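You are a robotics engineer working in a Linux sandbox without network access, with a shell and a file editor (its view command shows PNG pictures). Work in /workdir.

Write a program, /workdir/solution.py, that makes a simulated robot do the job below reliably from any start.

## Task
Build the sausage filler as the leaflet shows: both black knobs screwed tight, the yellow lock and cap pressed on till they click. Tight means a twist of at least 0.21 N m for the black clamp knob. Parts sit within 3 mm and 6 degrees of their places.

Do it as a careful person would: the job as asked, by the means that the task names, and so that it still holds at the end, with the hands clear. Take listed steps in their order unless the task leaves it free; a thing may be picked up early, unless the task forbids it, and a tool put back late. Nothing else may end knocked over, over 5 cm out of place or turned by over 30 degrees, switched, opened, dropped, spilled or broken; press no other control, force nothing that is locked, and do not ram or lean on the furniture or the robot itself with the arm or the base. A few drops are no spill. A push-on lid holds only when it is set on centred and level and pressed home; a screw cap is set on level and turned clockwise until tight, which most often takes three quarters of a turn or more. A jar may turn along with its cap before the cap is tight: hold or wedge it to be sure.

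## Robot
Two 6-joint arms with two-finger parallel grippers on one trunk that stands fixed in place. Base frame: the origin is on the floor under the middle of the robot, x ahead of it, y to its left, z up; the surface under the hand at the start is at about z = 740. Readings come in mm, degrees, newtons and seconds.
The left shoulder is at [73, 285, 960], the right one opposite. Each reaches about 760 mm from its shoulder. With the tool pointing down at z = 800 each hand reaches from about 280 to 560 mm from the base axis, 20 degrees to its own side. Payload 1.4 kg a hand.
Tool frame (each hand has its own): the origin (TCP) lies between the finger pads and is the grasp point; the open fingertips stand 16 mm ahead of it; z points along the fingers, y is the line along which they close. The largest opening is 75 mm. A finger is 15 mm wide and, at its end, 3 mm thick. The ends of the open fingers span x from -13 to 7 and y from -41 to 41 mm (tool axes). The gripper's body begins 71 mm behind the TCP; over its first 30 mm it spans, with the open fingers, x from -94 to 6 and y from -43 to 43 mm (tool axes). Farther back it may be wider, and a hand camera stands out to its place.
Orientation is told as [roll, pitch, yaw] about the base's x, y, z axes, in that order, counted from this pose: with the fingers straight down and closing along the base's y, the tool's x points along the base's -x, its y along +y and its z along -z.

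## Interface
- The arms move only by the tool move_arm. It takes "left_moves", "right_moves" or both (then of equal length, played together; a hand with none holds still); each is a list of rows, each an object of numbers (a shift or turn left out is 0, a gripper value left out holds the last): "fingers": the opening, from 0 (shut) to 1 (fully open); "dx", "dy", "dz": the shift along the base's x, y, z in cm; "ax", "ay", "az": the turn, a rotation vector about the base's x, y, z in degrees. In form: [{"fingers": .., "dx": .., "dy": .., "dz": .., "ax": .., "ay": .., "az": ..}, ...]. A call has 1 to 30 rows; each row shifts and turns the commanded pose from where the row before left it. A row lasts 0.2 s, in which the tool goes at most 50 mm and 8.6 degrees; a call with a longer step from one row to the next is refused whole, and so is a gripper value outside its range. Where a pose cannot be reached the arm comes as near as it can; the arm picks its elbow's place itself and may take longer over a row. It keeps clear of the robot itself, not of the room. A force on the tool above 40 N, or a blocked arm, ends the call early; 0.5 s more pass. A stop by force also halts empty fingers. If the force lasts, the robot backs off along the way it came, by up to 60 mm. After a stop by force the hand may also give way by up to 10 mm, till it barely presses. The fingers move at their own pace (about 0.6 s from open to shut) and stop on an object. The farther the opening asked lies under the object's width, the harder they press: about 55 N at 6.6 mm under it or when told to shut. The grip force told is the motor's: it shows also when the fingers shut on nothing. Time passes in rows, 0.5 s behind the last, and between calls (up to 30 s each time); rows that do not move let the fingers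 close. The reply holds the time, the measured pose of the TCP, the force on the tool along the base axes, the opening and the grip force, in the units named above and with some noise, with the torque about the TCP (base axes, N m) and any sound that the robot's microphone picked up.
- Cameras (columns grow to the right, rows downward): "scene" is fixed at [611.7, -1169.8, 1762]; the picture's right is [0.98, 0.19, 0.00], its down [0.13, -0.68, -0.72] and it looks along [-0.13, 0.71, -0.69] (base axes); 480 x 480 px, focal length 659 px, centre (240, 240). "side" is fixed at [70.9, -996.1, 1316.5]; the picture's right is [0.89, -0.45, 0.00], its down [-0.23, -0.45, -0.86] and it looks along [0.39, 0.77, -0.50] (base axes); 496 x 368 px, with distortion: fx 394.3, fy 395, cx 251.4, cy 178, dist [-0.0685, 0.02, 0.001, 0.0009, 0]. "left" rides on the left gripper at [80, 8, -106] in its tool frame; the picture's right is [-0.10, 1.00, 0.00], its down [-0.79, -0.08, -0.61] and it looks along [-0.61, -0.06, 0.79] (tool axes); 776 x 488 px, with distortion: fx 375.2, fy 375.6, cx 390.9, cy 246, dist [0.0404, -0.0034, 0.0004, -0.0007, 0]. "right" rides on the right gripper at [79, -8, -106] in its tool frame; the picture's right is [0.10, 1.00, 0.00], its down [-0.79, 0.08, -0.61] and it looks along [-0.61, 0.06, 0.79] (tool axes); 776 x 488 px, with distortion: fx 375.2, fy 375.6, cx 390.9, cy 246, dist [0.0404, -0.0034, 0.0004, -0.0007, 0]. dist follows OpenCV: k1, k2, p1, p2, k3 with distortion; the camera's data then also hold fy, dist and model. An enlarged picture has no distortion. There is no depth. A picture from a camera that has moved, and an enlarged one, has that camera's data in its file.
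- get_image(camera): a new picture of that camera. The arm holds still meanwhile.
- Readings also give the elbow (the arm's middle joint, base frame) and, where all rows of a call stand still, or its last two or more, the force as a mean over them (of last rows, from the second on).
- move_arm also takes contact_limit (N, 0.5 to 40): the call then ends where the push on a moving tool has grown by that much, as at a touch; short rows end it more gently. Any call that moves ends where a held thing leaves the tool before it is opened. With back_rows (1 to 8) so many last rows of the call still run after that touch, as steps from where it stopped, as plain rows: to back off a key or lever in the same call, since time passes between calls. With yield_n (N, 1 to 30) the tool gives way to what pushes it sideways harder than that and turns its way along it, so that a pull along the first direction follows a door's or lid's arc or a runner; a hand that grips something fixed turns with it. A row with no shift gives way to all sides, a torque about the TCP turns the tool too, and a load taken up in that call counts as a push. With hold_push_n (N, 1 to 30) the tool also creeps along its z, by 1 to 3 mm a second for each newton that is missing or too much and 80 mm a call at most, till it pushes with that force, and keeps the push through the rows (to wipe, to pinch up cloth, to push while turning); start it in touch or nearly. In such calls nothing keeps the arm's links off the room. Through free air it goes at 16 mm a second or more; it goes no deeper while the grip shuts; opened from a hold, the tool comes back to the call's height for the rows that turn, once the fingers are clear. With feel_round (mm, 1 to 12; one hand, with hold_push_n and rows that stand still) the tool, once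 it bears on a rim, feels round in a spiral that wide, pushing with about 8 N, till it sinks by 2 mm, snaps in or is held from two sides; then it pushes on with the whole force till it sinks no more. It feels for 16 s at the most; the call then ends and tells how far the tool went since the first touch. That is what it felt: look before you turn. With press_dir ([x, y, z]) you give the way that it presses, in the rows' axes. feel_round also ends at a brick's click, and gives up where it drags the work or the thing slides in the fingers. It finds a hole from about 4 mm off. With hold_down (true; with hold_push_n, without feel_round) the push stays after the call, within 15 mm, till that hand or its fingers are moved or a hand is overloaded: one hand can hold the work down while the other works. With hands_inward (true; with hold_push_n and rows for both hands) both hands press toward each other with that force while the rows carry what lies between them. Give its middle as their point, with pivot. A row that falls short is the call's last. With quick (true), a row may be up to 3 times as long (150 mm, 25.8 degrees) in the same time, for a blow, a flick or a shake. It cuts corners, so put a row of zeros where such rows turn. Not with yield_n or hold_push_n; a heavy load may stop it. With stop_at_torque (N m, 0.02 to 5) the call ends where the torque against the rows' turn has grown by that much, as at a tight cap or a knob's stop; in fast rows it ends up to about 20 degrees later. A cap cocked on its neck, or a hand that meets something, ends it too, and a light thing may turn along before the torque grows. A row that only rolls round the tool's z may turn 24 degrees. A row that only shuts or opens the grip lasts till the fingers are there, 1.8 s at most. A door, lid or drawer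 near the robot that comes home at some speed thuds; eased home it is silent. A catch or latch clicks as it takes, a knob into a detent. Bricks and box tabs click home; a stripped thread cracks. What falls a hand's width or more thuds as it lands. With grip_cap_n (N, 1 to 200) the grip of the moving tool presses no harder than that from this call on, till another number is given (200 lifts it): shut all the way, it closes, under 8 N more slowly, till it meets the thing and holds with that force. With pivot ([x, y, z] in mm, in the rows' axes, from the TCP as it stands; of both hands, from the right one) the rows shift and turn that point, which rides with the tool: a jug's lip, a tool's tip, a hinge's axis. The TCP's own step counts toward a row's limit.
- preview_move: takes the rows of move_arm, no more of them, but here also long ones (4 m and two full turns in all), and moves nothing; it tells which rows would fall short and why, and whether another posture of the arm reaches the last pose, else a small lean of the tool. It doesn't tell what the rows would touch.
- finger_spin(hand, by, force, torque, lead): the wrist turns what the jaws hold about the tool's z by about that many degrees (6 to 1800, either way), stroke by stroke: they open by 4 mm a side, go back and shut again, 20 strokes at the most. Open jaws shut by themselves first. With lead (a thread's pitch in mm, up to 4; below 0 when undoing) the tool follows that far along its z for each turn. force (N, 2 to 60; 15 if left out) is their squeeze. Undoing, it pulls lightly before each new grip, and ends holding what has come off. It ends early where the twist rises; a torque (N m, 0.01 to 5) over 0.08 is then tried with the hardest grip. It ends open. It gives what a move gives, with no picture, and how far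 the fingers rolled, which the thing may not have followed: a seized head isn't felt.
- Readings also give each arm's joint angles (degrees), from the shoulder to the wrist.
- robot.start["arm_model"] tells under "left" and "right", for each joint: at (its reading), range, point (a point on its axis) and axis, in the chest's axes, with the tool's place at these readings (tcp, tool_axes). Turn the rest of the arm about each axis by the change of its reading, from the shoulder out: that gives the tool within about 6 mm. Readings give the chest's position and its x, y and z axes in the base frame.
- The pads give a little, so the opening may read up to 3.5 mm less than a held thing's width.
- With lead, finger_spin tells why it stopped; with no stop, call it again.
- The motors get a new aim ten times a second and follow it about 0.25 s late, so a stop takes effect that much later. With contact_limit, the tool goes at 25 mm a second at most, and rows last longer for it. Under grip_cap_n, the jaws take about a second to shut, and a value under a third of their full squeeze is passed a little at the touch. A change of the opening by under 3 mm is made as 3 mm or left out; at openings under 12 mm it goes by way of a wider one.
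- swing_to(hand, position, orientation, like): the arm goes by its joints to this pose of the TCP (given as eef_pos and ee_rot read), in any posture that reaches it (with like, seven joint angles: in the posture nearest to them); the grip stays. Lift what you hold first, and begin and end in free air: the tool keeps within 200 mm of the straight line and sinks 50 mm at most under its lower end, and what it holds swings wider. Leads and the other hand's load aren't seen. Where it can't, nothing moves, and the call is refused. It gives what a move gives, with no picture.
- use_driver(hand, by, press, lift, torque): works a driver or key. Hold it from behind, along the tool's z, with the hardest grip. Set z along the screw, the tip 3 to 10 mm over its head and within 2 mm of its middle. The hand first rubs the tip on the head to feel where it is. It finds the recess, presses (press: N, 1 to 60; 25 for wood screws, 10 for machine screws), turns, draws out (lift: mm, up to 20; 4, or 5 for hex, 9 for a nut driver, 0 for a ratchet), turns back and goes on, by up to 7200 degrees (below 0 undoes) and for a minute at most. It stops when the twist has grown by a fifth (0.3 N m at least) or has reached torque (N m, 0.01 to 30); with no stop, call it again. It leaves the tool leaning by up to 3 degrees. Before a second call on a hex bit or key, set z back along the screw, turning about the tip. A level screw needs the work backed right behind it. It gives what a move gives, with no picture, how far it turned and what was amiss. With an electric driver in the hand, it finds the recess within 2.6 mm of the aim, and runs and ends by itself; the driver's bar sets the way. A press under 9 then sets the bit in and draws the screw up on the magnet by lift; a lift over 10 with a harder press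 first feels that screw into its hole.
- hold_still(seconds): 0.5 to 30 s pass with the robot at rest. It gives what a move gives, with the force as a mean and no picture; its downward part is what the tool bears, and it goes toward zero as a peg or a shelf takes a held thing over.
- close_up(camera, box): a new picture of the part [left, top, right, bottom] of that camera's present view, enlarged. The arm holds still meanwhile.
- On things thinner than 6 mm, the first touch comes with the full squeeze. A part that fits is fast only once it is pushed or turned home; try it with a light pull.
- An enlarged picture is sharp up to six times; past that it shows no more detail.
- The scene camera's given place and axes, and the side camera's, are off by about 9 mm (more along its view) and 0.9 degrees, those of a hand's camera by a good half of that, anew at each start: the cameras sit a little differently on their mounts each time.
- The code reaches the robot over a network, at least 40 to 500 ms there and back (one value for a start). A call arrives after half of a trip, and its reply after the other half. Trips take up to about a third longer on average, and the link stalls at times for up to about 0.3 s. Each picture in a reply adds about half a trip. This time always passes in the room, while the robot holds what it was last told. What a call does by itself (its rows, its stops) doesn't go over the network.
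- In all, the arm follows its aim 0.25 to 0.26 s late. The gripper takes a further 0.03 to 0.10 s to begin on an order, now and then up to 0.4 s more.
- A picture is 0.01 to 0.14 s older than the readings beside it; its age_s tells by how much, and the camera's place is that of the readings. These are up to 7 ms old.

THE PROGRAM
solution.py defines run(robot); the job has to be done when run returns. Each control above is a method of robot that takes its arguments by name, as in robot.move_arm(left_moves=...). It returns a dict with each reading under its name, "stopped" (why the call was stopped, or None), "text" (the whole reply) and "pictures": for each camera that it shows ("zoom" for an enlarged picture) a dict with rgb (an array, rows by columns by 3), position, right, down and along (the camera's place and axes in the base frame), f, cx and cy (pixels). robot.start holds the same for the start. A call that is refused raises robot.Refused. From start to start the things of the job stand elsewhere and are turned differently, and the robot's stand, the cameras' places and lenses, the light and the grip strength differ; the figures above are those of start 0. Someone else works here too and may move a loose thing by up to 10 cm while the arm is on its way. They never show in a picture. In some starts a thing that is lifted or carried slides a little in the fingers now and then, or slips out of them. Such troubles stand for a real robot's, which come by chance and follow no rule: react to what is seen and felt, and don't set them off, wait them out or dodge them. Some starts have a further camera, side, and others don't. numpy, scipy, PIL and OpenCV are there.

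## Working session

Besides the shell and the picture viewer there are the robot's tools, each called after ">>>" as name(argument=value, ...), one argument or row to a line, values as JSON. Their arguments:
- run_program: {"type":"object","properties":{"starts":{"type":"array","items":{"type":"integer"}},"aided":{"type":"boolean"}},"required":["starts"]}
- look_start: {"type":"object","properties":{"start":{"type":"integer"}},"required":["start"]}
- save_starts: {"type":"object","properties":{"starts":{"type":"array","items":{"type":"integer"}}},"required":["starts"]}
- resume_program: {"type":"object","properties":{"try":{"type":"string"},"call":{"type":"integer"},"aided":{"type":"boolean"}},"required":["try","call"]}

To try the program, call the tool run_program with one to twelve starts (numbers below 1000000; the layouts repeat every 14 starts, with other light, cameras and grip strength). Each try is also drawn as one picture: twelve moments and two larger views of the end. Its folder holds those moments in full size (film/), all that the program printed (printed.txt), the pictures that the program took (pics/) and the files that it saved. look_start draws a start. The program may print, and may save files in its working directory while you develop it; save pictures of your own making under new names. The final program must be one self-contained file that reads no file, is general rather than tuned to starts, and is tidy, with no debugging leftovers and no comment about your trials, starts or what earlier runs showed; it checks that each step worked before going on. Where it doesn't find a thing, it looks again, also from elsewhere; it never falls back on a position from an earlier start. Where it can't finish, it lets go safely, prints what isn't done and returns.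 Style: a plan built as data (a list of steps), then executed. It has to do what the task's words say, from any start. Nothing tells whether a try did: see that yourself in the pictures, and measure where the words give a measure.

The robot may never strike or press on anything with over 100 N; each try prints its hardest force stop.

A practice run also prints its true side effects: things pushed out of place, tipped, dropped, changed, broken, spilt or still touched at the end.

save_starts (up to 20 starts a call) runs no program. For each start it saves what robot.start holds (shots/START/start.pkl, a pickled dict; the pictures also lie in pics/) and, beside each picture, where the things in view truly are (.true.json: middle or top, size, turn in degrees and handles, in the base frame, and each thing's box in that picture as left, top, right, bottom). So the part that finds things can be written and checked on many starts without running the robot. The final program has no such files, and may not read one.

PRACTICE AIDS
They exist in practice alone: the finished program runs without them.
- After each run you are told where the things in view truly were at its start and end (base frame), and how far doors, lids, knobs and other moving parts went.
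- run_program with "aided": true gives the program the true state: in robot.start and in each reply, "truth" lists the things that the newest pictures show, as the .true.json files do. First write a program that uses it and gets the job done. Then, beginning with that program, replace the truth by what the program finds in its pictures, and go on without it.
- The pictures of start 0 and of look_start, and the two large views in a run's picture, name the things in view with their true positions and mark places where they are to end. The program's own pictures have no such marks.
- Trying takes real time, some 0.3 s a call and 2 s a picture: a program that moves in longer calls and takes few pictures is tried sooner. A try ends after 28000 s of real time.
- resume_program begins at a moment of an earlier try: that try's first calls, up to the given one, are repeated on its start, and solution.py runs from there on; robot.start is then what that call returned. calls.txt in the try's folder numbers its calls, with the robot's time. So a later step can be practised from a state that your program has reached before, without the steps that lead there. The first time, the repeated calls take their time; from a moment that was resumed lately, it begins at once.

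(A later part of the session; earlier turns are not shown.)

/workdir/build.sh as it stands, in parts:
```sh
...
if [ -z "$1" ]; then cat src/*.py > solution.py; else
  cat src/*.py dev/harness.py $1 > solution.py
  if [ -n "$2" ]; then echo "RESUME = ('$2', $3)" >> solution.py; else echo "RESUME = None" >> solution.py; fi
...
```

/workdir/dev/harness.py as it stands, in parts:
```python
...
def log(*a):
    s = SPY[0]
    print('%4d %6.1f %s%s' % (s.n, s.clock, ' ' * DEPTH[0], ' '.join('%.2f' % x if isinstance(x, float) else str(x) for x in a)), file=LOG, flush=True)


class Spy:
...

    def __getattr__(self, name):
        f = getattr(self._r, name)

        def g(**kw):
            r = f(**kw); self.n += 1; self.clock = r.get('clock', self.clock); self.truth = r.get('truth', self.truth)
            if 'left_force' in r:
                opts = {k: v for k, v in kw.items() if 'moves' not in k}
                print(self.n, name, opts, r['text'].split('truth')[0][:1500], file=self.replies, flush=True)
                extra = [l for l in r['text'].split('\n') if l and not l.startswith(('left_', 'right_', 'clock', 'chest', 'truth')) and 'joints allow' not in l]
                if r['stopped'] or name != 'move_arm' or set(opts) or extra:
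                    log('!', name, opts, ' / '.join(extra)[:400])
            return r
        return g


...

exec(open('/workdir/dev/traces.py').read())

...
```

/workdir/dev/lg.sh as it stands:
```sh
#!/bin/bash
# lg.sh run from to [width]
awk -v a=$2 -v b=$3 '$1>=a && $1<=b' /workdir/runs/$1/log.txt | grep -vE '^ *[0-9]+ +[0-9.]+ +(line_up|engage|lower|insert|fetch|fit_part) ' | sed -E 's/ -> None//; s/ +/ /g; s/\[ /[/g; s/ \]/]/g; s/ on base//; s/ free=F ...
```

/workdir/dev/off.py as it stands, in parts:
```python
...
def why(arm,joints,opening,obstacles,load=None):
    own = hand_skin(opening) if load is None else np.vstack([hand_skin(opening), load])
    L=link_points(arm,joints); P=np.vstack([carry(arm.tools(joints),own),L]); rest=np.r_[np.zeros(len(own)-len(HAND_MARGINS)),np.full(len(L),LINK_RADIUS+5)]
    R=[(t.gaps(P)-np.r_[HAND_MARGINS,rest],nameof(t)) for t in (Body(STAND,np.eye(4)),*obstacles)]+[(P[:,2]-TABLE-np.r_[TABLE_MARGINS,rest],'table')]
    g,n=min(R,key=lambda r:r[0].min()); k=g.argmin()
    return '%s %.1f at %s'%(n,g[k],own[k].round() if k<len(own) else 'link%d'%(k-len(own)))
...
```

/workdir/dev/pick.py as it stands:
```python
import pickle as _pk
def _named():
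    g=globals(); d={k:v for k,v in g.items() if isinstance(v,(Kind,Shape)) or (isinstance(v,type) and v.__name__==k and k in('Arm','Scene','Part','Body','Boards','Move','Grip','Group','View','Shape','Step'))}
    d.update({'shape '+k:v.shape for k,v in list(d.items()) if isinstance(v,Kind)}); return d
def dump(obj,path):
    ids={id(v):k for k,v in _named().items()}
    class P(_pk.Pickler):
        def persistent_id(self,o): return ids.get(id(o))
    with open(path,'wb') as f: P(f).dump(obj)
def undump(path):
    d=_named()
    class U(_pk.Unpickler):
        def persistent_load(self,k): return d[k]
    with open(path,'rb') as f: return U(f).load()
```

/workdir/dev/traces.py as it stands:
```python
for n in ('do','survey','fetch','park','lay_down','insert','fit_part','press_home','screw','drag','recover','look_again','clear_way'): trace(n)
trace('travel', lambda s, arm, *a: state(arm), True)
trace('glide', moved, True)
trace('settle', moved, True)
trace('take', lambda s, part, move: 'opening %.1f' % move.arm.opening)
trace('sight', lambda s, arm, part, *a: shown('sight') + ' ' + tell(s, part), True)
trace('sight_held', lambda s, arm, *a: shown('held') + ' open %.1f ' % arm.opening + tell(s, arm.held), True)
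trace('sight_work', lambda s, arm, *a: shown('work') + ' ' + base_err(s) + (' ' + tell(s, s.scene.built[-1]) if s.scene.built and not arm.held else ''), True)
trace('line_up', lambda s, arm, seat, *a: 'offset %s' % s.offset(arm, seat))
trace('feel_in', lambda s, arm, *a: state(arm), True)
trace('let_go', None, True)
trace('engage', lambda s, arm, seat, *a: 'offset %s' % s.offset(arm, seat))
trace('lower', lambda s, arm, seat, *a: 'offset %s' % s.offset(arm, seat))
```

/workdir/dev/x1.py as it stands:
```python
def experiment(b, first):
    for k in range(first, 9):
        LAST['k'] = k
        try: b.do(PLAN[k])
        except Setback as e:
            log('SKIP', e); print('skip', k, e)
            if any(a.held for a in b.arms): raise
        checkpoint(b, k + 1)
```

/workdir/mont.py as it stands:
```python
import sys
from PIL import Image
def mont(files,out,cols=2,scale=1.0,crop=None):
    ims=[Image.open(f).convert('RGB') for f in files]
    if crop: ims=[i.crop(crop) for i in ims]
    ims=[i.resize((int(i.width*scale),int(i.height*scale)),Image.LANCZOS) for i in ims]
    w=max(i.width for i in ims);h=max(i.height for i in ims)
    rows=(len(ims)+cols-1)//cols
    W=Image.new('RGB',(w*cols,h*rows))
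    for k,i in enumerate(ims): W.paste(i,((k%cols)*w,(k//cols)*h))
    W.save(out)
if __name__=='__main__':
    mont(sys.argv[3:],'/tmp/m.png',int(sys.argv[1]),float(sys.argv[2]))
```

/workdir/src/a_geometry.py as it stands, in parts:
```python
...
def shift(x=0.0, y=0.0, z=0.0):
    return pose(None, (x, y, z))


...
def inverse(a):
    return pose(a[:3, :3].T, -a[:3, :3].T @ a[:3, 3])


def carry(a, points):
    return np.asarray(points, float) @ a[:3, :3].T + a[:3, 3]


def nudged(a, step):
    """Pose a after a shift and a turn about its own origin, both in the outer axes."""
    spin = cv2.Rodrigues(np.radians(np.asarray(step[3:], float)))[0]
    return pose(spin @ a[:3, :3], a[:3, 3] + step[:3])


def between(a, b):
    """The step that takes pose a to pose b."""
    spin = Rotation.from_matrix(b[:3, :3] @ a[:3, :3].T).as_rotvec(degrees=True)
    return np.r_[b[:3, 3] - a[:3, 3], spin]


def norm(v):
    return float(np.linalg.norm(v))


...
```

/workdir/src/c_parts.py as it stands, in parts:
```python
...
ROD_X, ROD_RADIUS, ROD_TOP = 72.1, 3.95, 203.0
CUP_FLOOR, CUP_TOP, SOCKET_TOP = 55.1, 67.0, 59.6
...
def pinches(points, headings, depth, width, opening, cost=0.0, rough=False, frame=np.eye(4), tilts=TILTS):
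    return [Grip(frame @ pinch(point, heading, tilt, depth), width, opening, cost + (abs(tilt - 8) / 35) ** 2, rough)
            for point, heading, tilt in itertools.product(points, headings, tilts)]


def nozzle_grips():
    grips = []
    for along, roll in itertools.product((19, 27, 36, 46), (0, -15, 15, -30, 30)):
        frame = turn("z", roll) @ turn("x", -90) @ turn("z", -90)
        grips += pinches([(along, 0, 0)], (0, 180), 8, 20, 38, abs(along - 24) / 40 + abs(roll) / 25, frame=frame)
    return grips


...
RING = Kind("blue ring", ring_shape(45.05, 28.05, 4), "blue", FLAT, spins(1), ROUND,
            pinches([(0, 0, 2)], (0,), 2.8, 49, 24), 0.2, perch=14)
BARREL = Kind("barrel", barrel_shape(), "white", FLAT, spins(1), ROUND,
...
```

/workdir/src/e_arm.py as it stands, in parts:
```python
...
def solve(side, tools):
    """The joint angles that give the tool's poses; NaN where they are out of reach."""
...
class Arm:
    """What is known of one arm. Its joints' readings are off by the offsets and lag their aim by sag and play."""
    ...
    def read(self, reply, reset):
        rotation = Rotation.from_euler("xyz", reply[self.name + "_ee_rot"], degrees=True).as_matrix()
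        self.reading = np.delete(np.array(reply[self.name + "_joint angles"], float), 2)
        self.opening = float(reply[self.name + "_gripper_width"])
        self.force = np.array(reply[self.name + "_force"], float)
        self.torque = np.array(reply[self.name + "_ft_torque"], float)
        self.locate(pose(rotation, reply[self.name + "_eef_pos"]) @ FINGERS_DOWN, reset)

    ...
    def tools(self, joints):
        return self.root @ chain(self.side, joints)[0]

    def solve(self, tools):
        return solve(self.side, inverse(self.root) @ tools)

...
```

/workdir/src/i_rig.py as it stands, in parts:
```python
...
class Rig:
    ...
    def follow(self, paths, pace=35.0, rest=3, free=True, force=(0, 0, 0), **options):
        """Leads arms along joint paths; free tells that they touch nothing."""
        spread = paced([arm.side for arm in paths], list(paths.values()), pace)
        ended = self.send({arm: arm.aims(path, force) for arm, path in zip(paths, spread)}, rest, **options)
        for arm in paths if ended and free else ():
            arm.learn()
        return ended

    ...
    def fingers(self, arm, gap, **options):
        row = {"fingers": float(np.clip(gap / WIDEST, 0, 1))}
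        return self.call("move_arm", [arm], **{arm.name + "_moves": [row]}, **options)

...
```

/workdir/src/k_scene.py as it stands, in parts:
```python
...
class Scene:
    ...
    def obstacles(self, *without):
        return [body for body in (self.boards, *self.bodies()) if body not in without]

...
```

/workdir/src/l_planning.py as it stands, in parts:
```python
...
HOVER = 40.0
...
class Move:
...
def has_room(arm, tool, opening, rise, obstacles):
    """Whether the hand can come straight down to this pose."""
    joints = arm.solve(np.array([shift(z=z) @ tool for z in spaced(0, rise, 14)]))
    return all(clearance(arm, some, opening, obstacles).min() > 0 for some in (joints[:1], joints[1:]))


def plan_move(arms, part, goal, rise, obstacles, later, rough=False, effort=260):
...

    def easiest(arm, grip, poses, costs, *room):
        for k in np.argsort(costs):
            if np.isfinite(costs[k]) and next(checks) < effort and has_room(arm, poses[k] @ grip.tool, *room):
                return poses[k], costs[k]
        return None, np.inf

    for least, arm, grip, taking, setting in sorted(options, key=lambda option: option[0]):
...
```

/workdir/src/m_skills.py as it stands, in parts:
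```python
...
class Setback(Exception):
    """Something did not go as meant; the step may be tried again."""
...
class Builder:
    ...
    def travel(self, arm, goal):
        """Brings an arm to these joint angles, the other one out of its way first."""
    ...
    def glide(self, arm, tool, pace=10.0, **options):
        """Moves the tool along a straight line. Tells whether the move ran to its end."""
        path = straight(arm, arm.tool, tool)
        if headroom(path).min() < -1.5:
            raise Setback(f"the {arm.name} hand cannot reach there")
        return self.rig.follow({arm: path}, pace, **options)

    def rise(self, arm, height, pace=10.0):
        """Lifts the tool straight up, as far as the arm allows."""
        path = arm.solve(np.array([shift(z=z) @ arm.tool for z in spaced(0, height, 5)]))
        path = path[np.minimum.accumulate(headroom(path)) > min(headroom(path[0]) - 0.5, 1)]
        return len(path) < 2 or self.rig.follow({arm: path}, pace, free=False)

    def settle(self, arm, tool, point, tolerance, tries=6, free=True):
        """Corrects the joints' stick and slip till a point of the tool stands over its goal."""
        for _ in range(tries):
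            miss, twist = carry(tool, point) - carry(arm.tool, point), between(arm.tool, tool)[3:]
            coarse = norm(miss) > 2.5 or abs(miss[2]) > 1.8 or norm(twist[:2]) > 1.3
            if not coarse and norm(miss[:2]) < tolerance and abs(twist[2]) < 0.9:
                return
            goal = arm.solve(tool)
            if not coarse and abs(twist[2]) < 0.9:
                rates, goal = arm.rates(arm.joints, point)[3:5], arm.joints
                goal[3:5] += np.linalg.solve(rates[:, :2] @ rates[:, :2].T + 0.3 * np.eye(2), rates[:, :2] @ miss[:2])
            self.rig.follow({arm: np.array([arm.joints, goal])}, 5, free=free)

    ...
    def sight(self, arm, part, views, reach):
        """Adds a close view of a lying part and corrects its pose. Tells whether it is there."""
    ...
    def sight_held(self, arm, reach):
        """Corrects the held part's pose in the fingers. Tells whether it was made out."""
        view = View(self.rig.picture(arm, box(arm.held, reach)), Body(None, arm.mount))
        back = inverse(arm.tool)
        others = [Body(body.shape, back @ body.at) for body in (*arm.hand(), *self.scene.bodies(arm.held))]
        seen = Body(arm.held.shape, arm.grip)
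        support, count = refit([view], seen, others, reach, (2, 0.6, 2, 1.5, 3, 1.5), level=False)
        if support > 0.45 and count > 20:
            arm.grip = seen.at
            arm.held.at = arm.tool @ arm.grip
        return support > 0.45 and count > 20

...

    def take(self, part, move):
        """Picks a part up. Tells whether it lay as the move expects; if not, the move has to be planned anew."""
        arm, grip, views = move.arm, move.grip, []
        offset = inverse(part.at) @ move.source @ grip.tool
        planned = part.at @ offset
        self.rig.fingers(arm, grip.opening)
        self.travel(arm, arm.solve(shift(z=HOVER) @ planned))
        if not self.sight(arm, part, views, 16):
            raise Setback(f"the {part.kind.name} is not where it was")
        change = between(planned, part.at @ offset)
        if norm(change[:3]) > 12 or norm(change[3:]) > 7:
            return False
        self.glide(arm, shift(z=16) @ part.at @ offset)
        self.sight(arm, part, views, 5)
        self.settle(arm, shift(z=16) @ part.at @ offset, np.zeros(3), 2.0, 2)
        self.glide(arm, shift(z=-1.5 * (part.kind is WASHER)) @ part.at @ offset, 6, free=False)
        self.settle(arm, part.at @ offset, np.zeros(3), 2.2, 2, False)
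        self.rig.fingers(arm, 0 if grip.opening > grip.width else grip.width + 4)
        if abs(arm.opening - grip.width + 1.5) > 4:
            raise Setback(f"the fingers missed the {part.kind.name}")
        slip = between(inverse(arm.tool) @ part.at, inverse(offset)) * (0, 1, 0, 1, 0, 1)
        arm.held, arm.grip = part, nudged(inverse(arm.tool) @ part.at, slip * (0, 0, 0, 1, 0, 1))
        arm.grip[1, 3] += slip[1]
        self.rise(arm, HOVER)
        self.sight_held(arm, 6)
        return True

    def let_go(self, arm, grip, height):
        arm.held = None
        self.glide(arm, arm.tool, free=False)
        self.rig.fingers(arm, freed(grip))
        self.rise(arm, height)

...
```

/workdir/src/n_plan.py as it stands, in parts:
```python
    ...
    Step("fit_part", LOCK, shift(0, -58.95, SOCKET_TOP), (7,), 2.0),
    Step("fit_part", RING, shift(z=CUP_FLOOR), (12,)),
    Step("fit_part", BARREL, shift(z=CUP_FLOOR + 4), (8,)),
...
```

```bash
cd /workdir && export OMP_NUM_THREADS=1 OPENBLAS_NUM_THREADS=1 && cat > /tmp/a.py <<'E'
exec(open('dev/off.py').read()); exec(open('dev/pick.py').read())
D=undump('runs/019_start11/state_90.pkl'); arms=D['arms']; S=D['rest']['scene']; a=arms[1]
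for q in ([9.3,25,106.9,36.9,74.5,-51.2],[8,22,105,40,69,-51.]):
    q=np.array(q); print(why(a,q,53,S.obstacles()), carry(inverse(a.tools(q))@S.base.at,[(ROD_X,0,203),(-ROD_X,0,203)]))
E
python3 /tmp/a.py; R=runs/019_start11; python3 mont.py 2 0.9 $R/ov/0093* $R/ov/0095* $R/ov/0101* $R/ov/0105*; ls $R/film; ls $R/pics | grep png | tail -62 | head -12
```

```text
BASE -9.9 at [-85.  35. -66.] [[  30.01  -36.07 -115.52]
 [ -87.72   36.01  -73.86]]
BASE 2.9 at [-78.  26. -49.] [[ 37.76 -35.53 -97.41]
 [-74.38  36.87 -42.85]]
00_0s.png
01_25s.png
02_50s.png
03_70s.png
04_96s.png
05_125s.png
06_191s.png
07_238s.png
08_300s.png
09_359s.png
10_450s.png
11_548s.png
035_left.png
036_right.png
039_left.png
040_right.png
045_zoom.png
049_zoom.png
052_zoom.png
055_zoom.png
061_zoom.png
063_zoom.png
068_zoom.png
071_zoom.png
```

View /tmp/m.png

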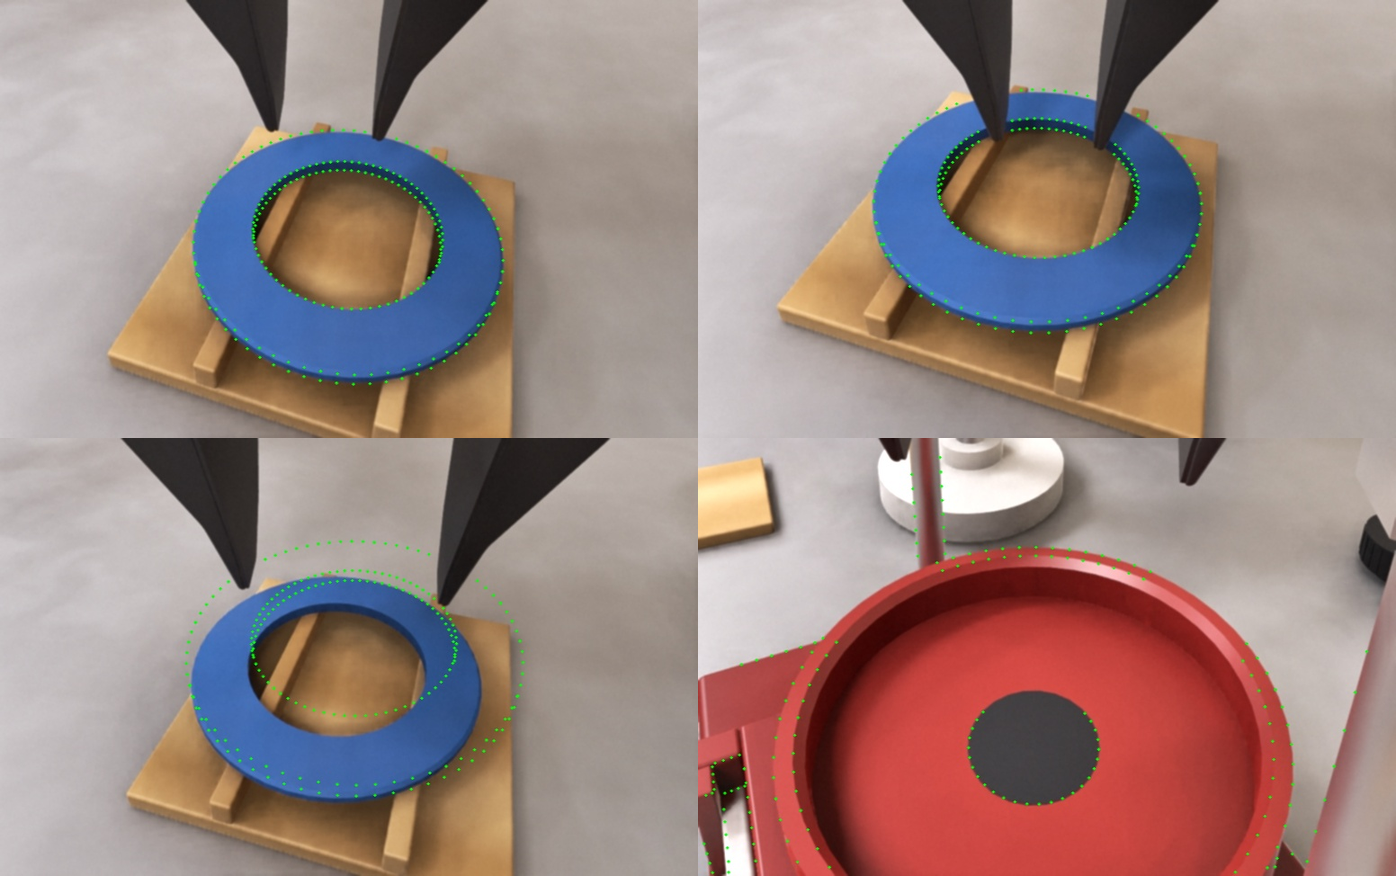

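```bash
cd /workdir && python3 - <<'E'
p='src/m_skills.py'; s=open(p).read()
a=s.index("    def take("); b=s.index("    def let_go(")
s=s[:a]+'''    def take(self, part, move):
        """Picks a part up. Tells whether it lay as the move expects; if not, the move has to be planned anew."""
        arm, grip, views = move.arm, move.grip, []
        part.at = move.source
        self.rig.fingers(arm, grip.opening)
        self.travel(arm, arm.solve(shift(z=HOVER) @ part.at @ grip.tool))
        if not self.sight(arm, part, views, 16):
            raise Setback(f"the {part.kind.name} is not where it was")
        change = between(move.source, part.at)
        if norm(change[:3]) > 12 or norm(change[3:]) > 7:
            return False
        self.glide(arm, shift(z=16) @ part.at @ grip.tool)
        self.sight(arm, part, views, 5)
        self.settle(arm, shift(z=16) @ part.at @ grip.tool, np.zeros(3), 2.0, 2)
        self.glide(arm, part.at @ grip.tool, 6)
        self.settle(arm, part.at @ grip.tool, np.zeros(3), 2.2, 3)
        self.rig.fingers(arm, 0 if grip.opening > grip.width else grip.width + 12)
        if abs(arm.opening - grip.width + 1.5) > 4:
            raise Setback(f"the fingers missed the {part.kind.name}")
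        slip = between(inverse(arm.tool) @ part.at, inverse(grip.tool)) * (0, 1, 0, 1, 0, 1)
        arm.held, arm.grip = part, nudged(inverse(arm.tool) @ part.at, slip)
        self.rise(arm, HOVER)
        if not self.sight_held(arm, 6) or abs(arm.opening - grip.width + 1.5) > 4:
            raise Setback(f"the {part.kind.name} is not in the fingers")
        return True

'''+s[b:]
s=s.replace("def settle(self, arm, tool, point, tolerance, tries=6, free=True):","def settle(self, arm, tool, point, tolerance, tries=6):")
s=s.replace('''            self.rig.follow({arm: np.array([arm.joints, goal])}, 5, free=free)''','''            if not self.rig.follow({arm: np.array([arm.joints, goal])}, 5) or norm(arm.force) > 25:
                raise Setback(f"the {arm.name} hand meets something")''')
s=s.replace("if support > 0.45 and count > 20:\n            arm.grip","if support > 0.55 and count > 20:\n            arm.grip").replace("        return support > 0.45 and count > 20","        return support > 0.55 and count > 20")
open(p,'w').write(s)
p='src/l_planning.py'; s=open(p).read()
s=s.replace('''    def easiest(arm, grip, poses, costs, *room):
        for k in np.argsort(costs):
            if np.isfinite(costs[k]) and next(checks) < effort and has_room(arm, poses[k] @ grip.tool, *room):
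                return poses[k], costs[k]
        return None, np.inf
''','''    def easiest(arm, grip, poses, costs, opening, rise, obstacles):
        for k in np.argsort(costs):
            tool = poses[k] @ grip.tool
            if (np.isfinite(costs[k]) and next(checks) < effort and has_room(arm, tool, opening, rise, obstacles)
                    and has_room(arm, tool, grip.width, 1, [thing for thing in obstacles if thing is not part])):
                return poses[k], costs[k]
        return None, np.inf
''')
open(p,'w').write(s)
p='src/c_parts.py'; s=open(p).read()
s=s.replace("pinches([(0, 0, 2)], (0,), 2.8, 49, 24)","pinches([(0, 0, 2)], (0,), 5.5, 46, 24)")
s=s.replace("(0, 180), 8, 20, 38,","(0, 180), 10.5, 20, 38,")
open(p,'w').write(s)
p='src/n_plan.py'; s=open(p).read()
s=s.replace("RING, shift(z=CUP_FLOOR), (12,))","RING, shift(z=CUP_FLOOR), (12,), 5.5)")
open(p,'w').write(s)
p='dev/harness.py'; s=open(p).read()
s=s.replace("exec(open('/workdir/dev/traces.py').read())",'''_learn = Arm.learn
LAG = open('lag.txt', 'w')


def learn(self):
    print(SPY[0].n, self.side, 0 if self.held is None else self.held.kind.weight, *np.r_[self.reading, self.aim - self.reading, self.push, self.driven, self.sag, self.moved].round(3), file=LAG, flush=True)
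    _learn(self)


Arm.learn = learn
_aims = Arm.aims


def aims(self, path, force=(0, 0, 0)):
    self.moved = path[-1] - self.joints
    return _aims(self, path, force)


Arm.aims = aims
exec(open('/workdir/dev/traces.py').read())''')
s=s.replace("self.truth = r.get('truth', self.truth)","self.truth = r.get('truth', self.truth); self.watch()")
s=s.replace("    def __getattr__(self, name):\n        f = getattr(self._r, name)",'''    def watch(self):
        seen = vars(self).setdefault('seen', {})
        for t in self.truth or []:
            old = seen.get(t['name'])
            if old is not None and norm(np.subtract(old, t['centre'])[:2]) > 15 and t['name'] not in ('nylon washer', 'black clamp knob') and max(old[2], t['centre'][2]) - min(old[2], t['centre'][2]) < 3 and abs(old[2] - seen.get('z' + t['name'])) < 3:
                log('MOVED', t['name'], old, t['centre'])
            seen[t['name']] = t['centre']; seen.setdefault('z' + t['name'], t['centre'][2])

    def __getattr__(self, name):
        f = getattr(self._r, name)''')
s=s.replace("and 'joints allow' not in l]","and 'joints allow' not in l and not l.startswith('stops so far')]")
open(p,'w').write(s)
E
./build.sh dev/x1.py 019_start11 90; dev/lg.sh 019_start3 75 110 170 | grep -v glide
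```

```text
2203 solution.py
 75 196.2 sight right piston  5 -> True sup 0.60/289 err [1.4 -3.4 0.1] est [-15.4 213.6 89.1] true [-16.4 213.5 89] tilt 1.9/0 yaw 51.8/-39.0
 77 200.3 settle right [596.7 -210.2 886.8] [0 0 0] 2.00 2 miss [-1.3 -0.3 -1.3 -0.1 0.4 0] F [-1 -0 -3]
 80 206 settle right [596.7 -210.2 870.8] [0 0 0] 2.20 2 False miss [-2.4 -0 -4.8 0.1 0.8 0.2] F [-10 -2 -2]
 83 210.2 sight_held right 6 -> True sup 0.64/136 open 12.9 err [-1.3 -4 0.8] est [-14.4 212.1 127.8] true [-16.6 214.5 127] tilt 3.3/0 yaw 50.8/-39.0
 83 210.2 =take -> True opening 12.9
 84 216.1 ! move_arm {} right hand out of reach, approached as far as the arm can: row 20 (row 20: joint 4 at its end (1 is at the shoulder); short by 8 mm and 4 degrees)
 84 216.1 travel right [25.3 22.9 58.8 95.9 115.1 83.2] q [21 24 60 86 109 63] F [8 3 2]
 86 216.1 sight_work right [0 0 177.1] -> False sup 0.72/36 base err [1.8 -0.8 0 0 0 -0.4]
 87 216.1 sight_held right 5 -> True sup 0.67/139 open 12.9 err [-1.7 -0.9 -0.6] est [-7.5 24.5 260.4] true [-8.2 28 261] tilt 3.8/7 yaw 1.1/-89.0
 90 230 ! move_arm {} right hand out of reach, approached as far as the arm can: row 6 (row 6: joint 4 at its end (1 is at the shoulder); short by 3 mm and 1 degrees)
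 91 232.2 ! move_arm {} right hand out of reach, approached as far as the arm can: row 7 (row 7: joint 4 at its end (1 is at the shoulder); short by 4 mm and 1 degrees)
 92 234.6 ! move_arm {} right hand out of reach, approached as far as the arm can: row 8 (row 8: joint 4 at its end (1 is at the shoulder); short by 3 mm and 1 degrees)
 93 238 settle right [392.5 -172.5 1051.8] [59.4 0.2 121] 2 miss [-2.4 5 11.7 -0.5 2 -2.3] F [6 2 -1]
 93 238 =line_up offset [1.9 7.8 106.4 1.8 1 2.3]
 95 238 sight_work right [0 0 171.6] -> True sup 0.77/62 base err [2.3 -5.1 -3.2 0.1 -0.1 -0.2]
 96 238 sight_held right 5 -> True sup 0.68/137 open 12.9 err [-1 -0.5 -0.7] est [-1.1 3 257.5] true [3.2 7.1 255] tilt 2.2/3 yaw -12.0/-102.0
 98 244.6 ! move_arm {} right hand out of reach, approached as far as the arm can: row 5 (row 5: joint 4 at its end (1 is at the shoulder); short by 3 mm and 1 degrees)
 102 256.9 settle right [392.7 -177.2 1043] [59.4 0.2 120.9] 0.70 miss [5.4 3.9 8.5 -0.1 1.1 -0.3] F [5 4 0]
 102 256.9 =line_up offset [4.2 -1.9 104 1 0.4 0.3]
 103 260.8 SKIP the right hand cannot reach there
 103 260.8 CRASH Traceback (most recent call last):
 103 260.8 #### checkpoint before step 5 cpu 58
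```

>>> resume_program(
  try="019_start11",
  call=90,
  aided=true,
)

```text
start 11: the program ran to its end; ended at 463 s after 134 calls; force stops 0; side effects: wf piston is still touched; picture: runs/020_start11/film.png
truly, at the start (base frame, mm): sausage filler base middle [414.0, -232.0, 841.0], turned -88.0 degrees; filling nozzle middle [267.0, -185.0, 753.0], turned 42.0 degrees; blue sealing ring middle [415.0, 120.0, 756.0], turned -56.0 degrees; filler barrel middle [607.0, 8.0, 795.0], turned -25.0 degrees; piston middle [462.0, -57.0, 829.0], turned 9.0 degrees; red bridge middle [426.0, -445.0, 761.0], turned -114.0 degrees; nylon washer middle [534.0, -494.0, 742.0], turned 170.0 degrees; nylon washer middle [251.0, -303.0, 742.0], turned -11.0 degrees; hand wheel middle [494.0, -610.0, 747.0], turned -102.0 degrees; yellow nozzle lock middle [219.0, 112.0, 746.0], turned -56.0 degrees; black clamp knob middle [201.0, -453.0, 748.0], turned -109.0 degrees; black clamp knob middle [600.0, -172.0, 748.0], turned -68.0 degrees; yellow spindle cap middle [344.0, -391.0, 748.0], turned 19.0 degrees; washer rest middle [290.0, -390.0, 747.0], turned -90.0 degrees; nozzle rest middle [330.0, -30.0, 748.0], turned -90.0 degrees; lock rest middle [290.0, 60.0, 746.0], turned -90.0 degrees
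truly, at the end (base frame, mm): sausage filler base middle [414.0, -232.0, 841.0], turned -88.0 degrees; filling nozzle middle [317.0, -236.0, 773.0], turned -88.0 degrees; blue sealing ring middle [415.0, 120.0, 756.0], turned -56.0 degrees; filler barrel middle [419.0, -231.0, 850.0], turned -9.0 degrees; piston middle [425.0, -230.0, 998.0], turned 1.0 degrees; red bridge middle [426.0, -445.0, 761.0], turned -114.0 degrees; nylon washer middle [534.0, -494.0, 742.0], turned 170.0 degrees; nylon washer middle [251.0, -303.0, 742.0], turned -11.0 degrees; hand wheel middle [494.0, -610.0, 747.0], turned -102.0 degrees; yellow nozzle lock middle [219.0, 112.0, 746.0], turned -56.0 degrees; black clamp knob middle [201.0, -453.0, 748.0], turned -109.0 degrees; black clamp knob middle [600.0, -172.0, 748.0], turned -68.0 degrees; yellow spindle cap middle [344.0, -391.0, 748.0], turned 19.0 degrees; washer rest middle [290.0, -390.0, 747.0], turned -90.0 degrees; bridge rest middle [426.0, -445.0, 748.0], turned -114.0 degrees; nozzle rest middle [330.0, -30.0, 748.0], turned -90.0 degrees
skip 3 the blue ring cannot be moved
skip 5 the piston does not go in
CRASH Setback('the piston does not go in')
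calls 224 clock 463 cpu 15
```

```bash
cd /workdir && dev/lg.sh 020_start11 90 175 175 | grep -vE "glide.*True miss|=line_up"; R=runs/020_start11; ls $R/ov | tr '\n' ' '
```

```text
 90 223.6 do fit_part blue ring
 90 223.6 park blue ring  [419.2 -234 799.2] 26
 90 223.6 SKIP the blue ring cannot be moved
 90 223.6 #### checkpoint before step 4 cpu 1
 90 223.6 do fit_part barrel
 90 223.6 take barrel Move(right tilt 39->41 cost 4.0)
 92 233.9 travel right [30 64 35.2 48.3 111.5 30.8] q [30 63 36 48 112 30] F [-12 -8 -1]
 93 233.9 sight right barrel  16 -> True sup 0.85/217 err [4.5 -1.9 2.7] est [-232.6 201.2 59.2] true [-233.1 196.3 55] tilt 0.5/0 yaw -13.0/-25.0
 95 237.6 sight right barrel  5 -> True sup 0.83/426 err [4.3 -2 2.8] est [-232.6 201 59.3] true [-233.1 196.3 55] tilt 0.5/0 yaw -9.7/-25.0
 97 243.8 settle right [598.1 -36.2 865.7] [0 0 0] 2.00 2 miss [1.2 -0.1 7.6 0.2 -0.7 -0.1] F [10 8 -0]
 101 251.5 settle right [598.1 -36.2 849.7] [0 0 0] 2.20 3 miss [0.8 0.7 2.8 0.1 -0.2 0] F [-6 -4 -1]
 104 255.8 sight_held right 6 -> True sup 0.83/189 open 4.3 err [4.5 -2.2 3.8] est [-232.5 198.1 101.3] true [-233.2 193.3 96] tilt 1.0/0 yaw -9.5/-20.0
 104 255.8 =take -> True opening 4.3
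 106 267.3 travel right [4.4 -1.5 126.8 15.2 91.4 1.7] q [4 -2 126 16 92 2] F [-1 1 1]
 108 267.3 sight_work right [0 0 75.1] -> False sup 0.48/121 base err [0.1 -2.1 -1.4 0 0.1 0.1]
 109 267.3 sight_held right 5 -> True sup 0.81/189 open 4.3 err [3.4 -2.7 0.8] est [2.8 4 145.2] true [2.2 0.9 143] tilt 1.3/1 yaw 1.5/-9.0
 113 277.4 settle right [418.2 -276.7 918] [65.5 42.3 81.4] 2 miss [0.2 0.9 1.2 0.2 0.1 0.3] F [-4 -0 -3]
 115 277.4 sight_work right [0 0 69.6] -> True sup 0.69/147 base err [3.7 -3.2 0.9 -0.1 0.2 0.4]
 116 277.4 sight_held right 5 -> True sup 0.82/188 open 4.3 err [3.3 -3.2 0.8] est [0.3 -3.8 126.8] true [0.1 -3 127] tilt 0.2/0 yaw 1.7/-9.0
 119 284.9 settle right [422.3 -277.2 914.9] [65.5 42.2 81.4] 0.70 miss [-0 -0.1 -0.7 -0.1 0 -0.1] F [-7 -0 -3]
 120 288.2 =engage offset [0.3 -1.4 -4.8 -0.7 -0.1 -0.1]
 121 290.2 =lower offset [-0.3 -1.1 -3.9 -0.5 0.1 -0]
 123 290.2 sight_work right [0 0 59.1] 5 -> True sup 0.72/159 base err [3.2 -2.2 0.4 -0 0.2 0.4]
 124 290.2 sight_held right 5 -> True sup 0.81/186 open 4.3 err [3.3 -2.6 0.3] est [0.6 -0.3 110.9] true [0.2 -0 111] tilt 0.5/1 yaw 2.4/-8.0
 127 298.4 let_go right  22 
 128 298.4 sight_work right -> True sup 0.70/122 base err [3.7 -2.6 -2.2 0 0.3 1.4] err [3.5 -4.4 -0.7] est [0 -101.6 34] true [0.6 -101.1 33] tilt 89.7/1 yaw -86.6/-88.0
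 129 298.4 sight right barrel  6 -> True sup 0.83/206 err [3.2 -2.7 -0.2] est [0.1 -1.1 112] true [0.2 -0 110] tilt 0.2/0 yaw 1.8/-9.0
 129 298.4 #### checkpoint before step 5 cpu 8
 129 298.4 do fit_part piston
 129 298.4 take piston Move(right tilt 27->26 cost 1.9)
 131 305.9 travel right [30.8 32.1 81.6 40.7 93 7.4] q [31 32 81 40 93 7] F [-6 -4 -2]
 132 305.9 sight right piston  16 -> True sup 0.79/137 err [3.1 -0.5 0.4] est [-174.2 52.2 91.6] true [-173.2 49.1 89] tilt 1.5/0 yaw 97.5/9.0
 132 305.9 =take -> False opening 55.8
 132 305.9 take piston Move(right tilt 28->26 cost 1.9)
 134 309.8 travel right [31.2 31.4 83.1 39 93.5 8] q [31 32 83 39 94 8] F [6 5 1]
 135 309.8 sight right piston  16 -> True sup 0.84/140 err [2.9 -1.3 0.2] est [-173.4 52 91.5] true [-173.2 49.1 89] tilt 1.7/0 yaw 9.5/9.0
 137 313.3 sight right piston  5 -> True sup 0.63/298 err [2.5 -1.2 0.3] est [-173.5 51.6 91.5] true [-173.2 49.1 89] tilt 1.8/0 yaw 8.2/9.0
 138 316 settle right [459.5 -60.6 887] [0 0 0] 2.00 2 miss [-0.7 0.3 -1.1 0.1 0.4 -0.2] F [0 -1 3]
 140 320.2 settle right [459.5 -60.6 871] [0 0 0] 2.20 3 miss [-0.6 0.6 -0.3 0 0.1 0.1] F [-1 -0 2]
 143 324.6 sight_held right 6 -> True sup 0.69/140 open 13.3 err [2.8 -1.9 2.8] est [-171 49.6 129] true [-171.3 47 124] tilt 0.6/1 yaw 9.0/9.0
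 143 324.6 =take -> True opening 13.3
 144 332.1 travel right [9.4 8.9 82 62.8 86.4 -7.1] q [9 9 82 63 86 -7] F [0 0 0]
 146 332.1 sight_work right [0 0 177.1] -> True sup 0.55/77 base err [7.4 -0.7 -1.6 -0.2 -0.1 2.2]
 147 332.1 sight_held right 5 -> True sup 0.62/137 open 13.3 err [2.2 -2.5 2.7] est [2.6 -4 273.3] true [0.2 1 269] tilt 0.7/1 yaw 4.2/3.0
 148 336.7 settle right [421 -233.1 1043.2] [54.9 0.4 115.4] 2 miss [0.4 1.1 0.6 -0.1 -0.1 0.1] F [7 -0 2]
 150 336.7 sight_work right [0 0 171.6] -> False sup 0.51/86 base err [7.4 -0.7 -1.6 -0.2 -0.1 2.2]
 151 336.7 sight_held right 5 -> True sup 0.62/137 open 13.3 err [2.3 -2.8 2.5] est [1.1 -0.8 266.1] true [-1.7 4.1 262] tilt 0.3/0 yaw 4.7/3.0
 152 340.7 settle right [421 -233.1 1037.3] [55 0.3 114.9] 0.70 miss [0.8 -0.6 -0.4 0.1 0.2 -0] F [7 0 2]
 156 346.7 sight_work right [0 0 171.6] -> False sup 0.49/112 base err [7.4 -0.7 -1.6 -0.2 -0.1 2.2]
 157 346.7 sight_held right 5 -> True sup 0.62/137 open 13.3 err [1.9 -2.1 2.9] est [2.4 -0.3 260.4] true [0.3 5 256] tilt 0.5/0 yaw 4.1/2.0
 160 353.9 settle right [420.8 -233.2 1037.3] [54.9 0.3 115] 0.70 miss [-0.1 -0.7 0.8 0.2 0.1 -0.2] F [6 0 0]
 164 360 sight_work right [0 0 171.6] -> False sup 0.54/102 base err [7.4 -0.7 -1.6 -0.2 -0.1 2.2]
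 165 360 sight_held right 5 -> True sup 0.62/138 open 13.3 err [2.6 -2.5 2.4] est [-0.2 -0.3 260] true [-2.7 4.1 256] tilt 0.2/0 yaw 4.2/2.0
 165 360 settle right [420.8 -233.1 1037.8] [54.8 0.3 115.5] 0.70 miss [0.4 -0 0.9 -0.3 0.1 -0.1] F [-7 -0 -7]
 169 368 sight_work right [0 0 171.6] -> False sup 0.55/101 base err [7.4 -0.7 -1.6 -0.2 -0.1 2.2]
 170 368 sight_held right 5 -> True sup 0.61/138 open 13.3 err [2.2 -2.2 2.2] est [-0.6 -0.8 260.8] true [-2.7 4.1 257] tilt 0.2/0 yaw 4.1/2.0
 171 371.6 settle right [421.1 -233.1 1037.8] [54.8 0.3 115.6] 0.70 miss [-0 -0.5 0.3 0.2 0.1 0.1] F [-8 -2 -7]
 175 377.9 sight_work right [0 0 171.6] -> False sup 0.55/100 base err [7.4 -0.7 -1.6 -0.2 -0.1 2.2]
0093_sight.jpg 0095_sight.jpg 0104_held.jpg 0108_work.jpg 0109_held.jpg 0115_work.jpg 0116_held.jpg 0123_work.jpg 0124_held.jpg 0128_work.jpg 0129_sight.jpg 0132_sight.jpg 0135_sight.jpg 0137_sight.jpg 0143_held.jpg 0146_work.jpg 0147_held.jpg 0150_work.jpg 0151_held.jpg 0156_work.jpg 0157_held.jpg 0164_work.jpg 0165_held.jpg 0169_work.jpg 0170_held.jpg 0175_work.jpg 0176_held.jpg 0181_work.jpg 0182_held.jpg 0186_work.jpg 0187_held.jpg 0196_work.jpg 0197_held.jpg 0206_work.jpg 0207_held.jpg 0215_work.jpg 0216_held.jpg 
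```

```bash
cd /workdir && R=runs/020_start11; P=$(ls $R/pics/*right.png | sed -n 6p); ls $R/pics/*right.png | tr '\n' ' '; python3 - <<E
from PIL import Image
Image.open('$P').rotate(180).save('/tmp/w.png')
E
python3 mont.py 2 0.85 $R/ov/0108* $R/ov/0109* $R/ov/0135* $R/ov/0151* $R/ov/0156* /tmp/w.png
```

```text
runs/020_start11/pics/137_right.png runs/020_start11/pics/144_right.png runs/020_start11/pics/153_right.png runs/020_start11/pics/160_right.png runs/020_start11/pics/168_right.png runs/020_start11/pics/170_right.png runs/020_start11/pics/176_right.png runs/020_start11/pics/179_right.png runs/020_start11/pics/181_right.png runs/020_start11/pics/183_right.png runs/020_start11/pics/185_right.png runs/020_start11/pics/189_right.png runs/020_start11/pics/191_right.png runs/020_start11/pics/198_right.png runs/020_start11/pics/200_right.png runs/020_start11/pics/203_right.png runs/020_start11/pics/206_right.png runs/020_start11/pics/210_right.png runs/020_start11/pics/212_right.png runs/020_start11/pics/216_right.png runs/020_start11/pics/219_right.png runs/020_start11/pics/222_right.png runs/020_start11/pics/224_right.png runs/020_start11/pics/233_right.png runs/020_start11/pics/235_right.png runs/020_start11/pics/243_right.png runs/020_start11/pics/245_right.png runs/020_start11/pics/253_right.png runs/020_start11/pics/255_right.png 
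```

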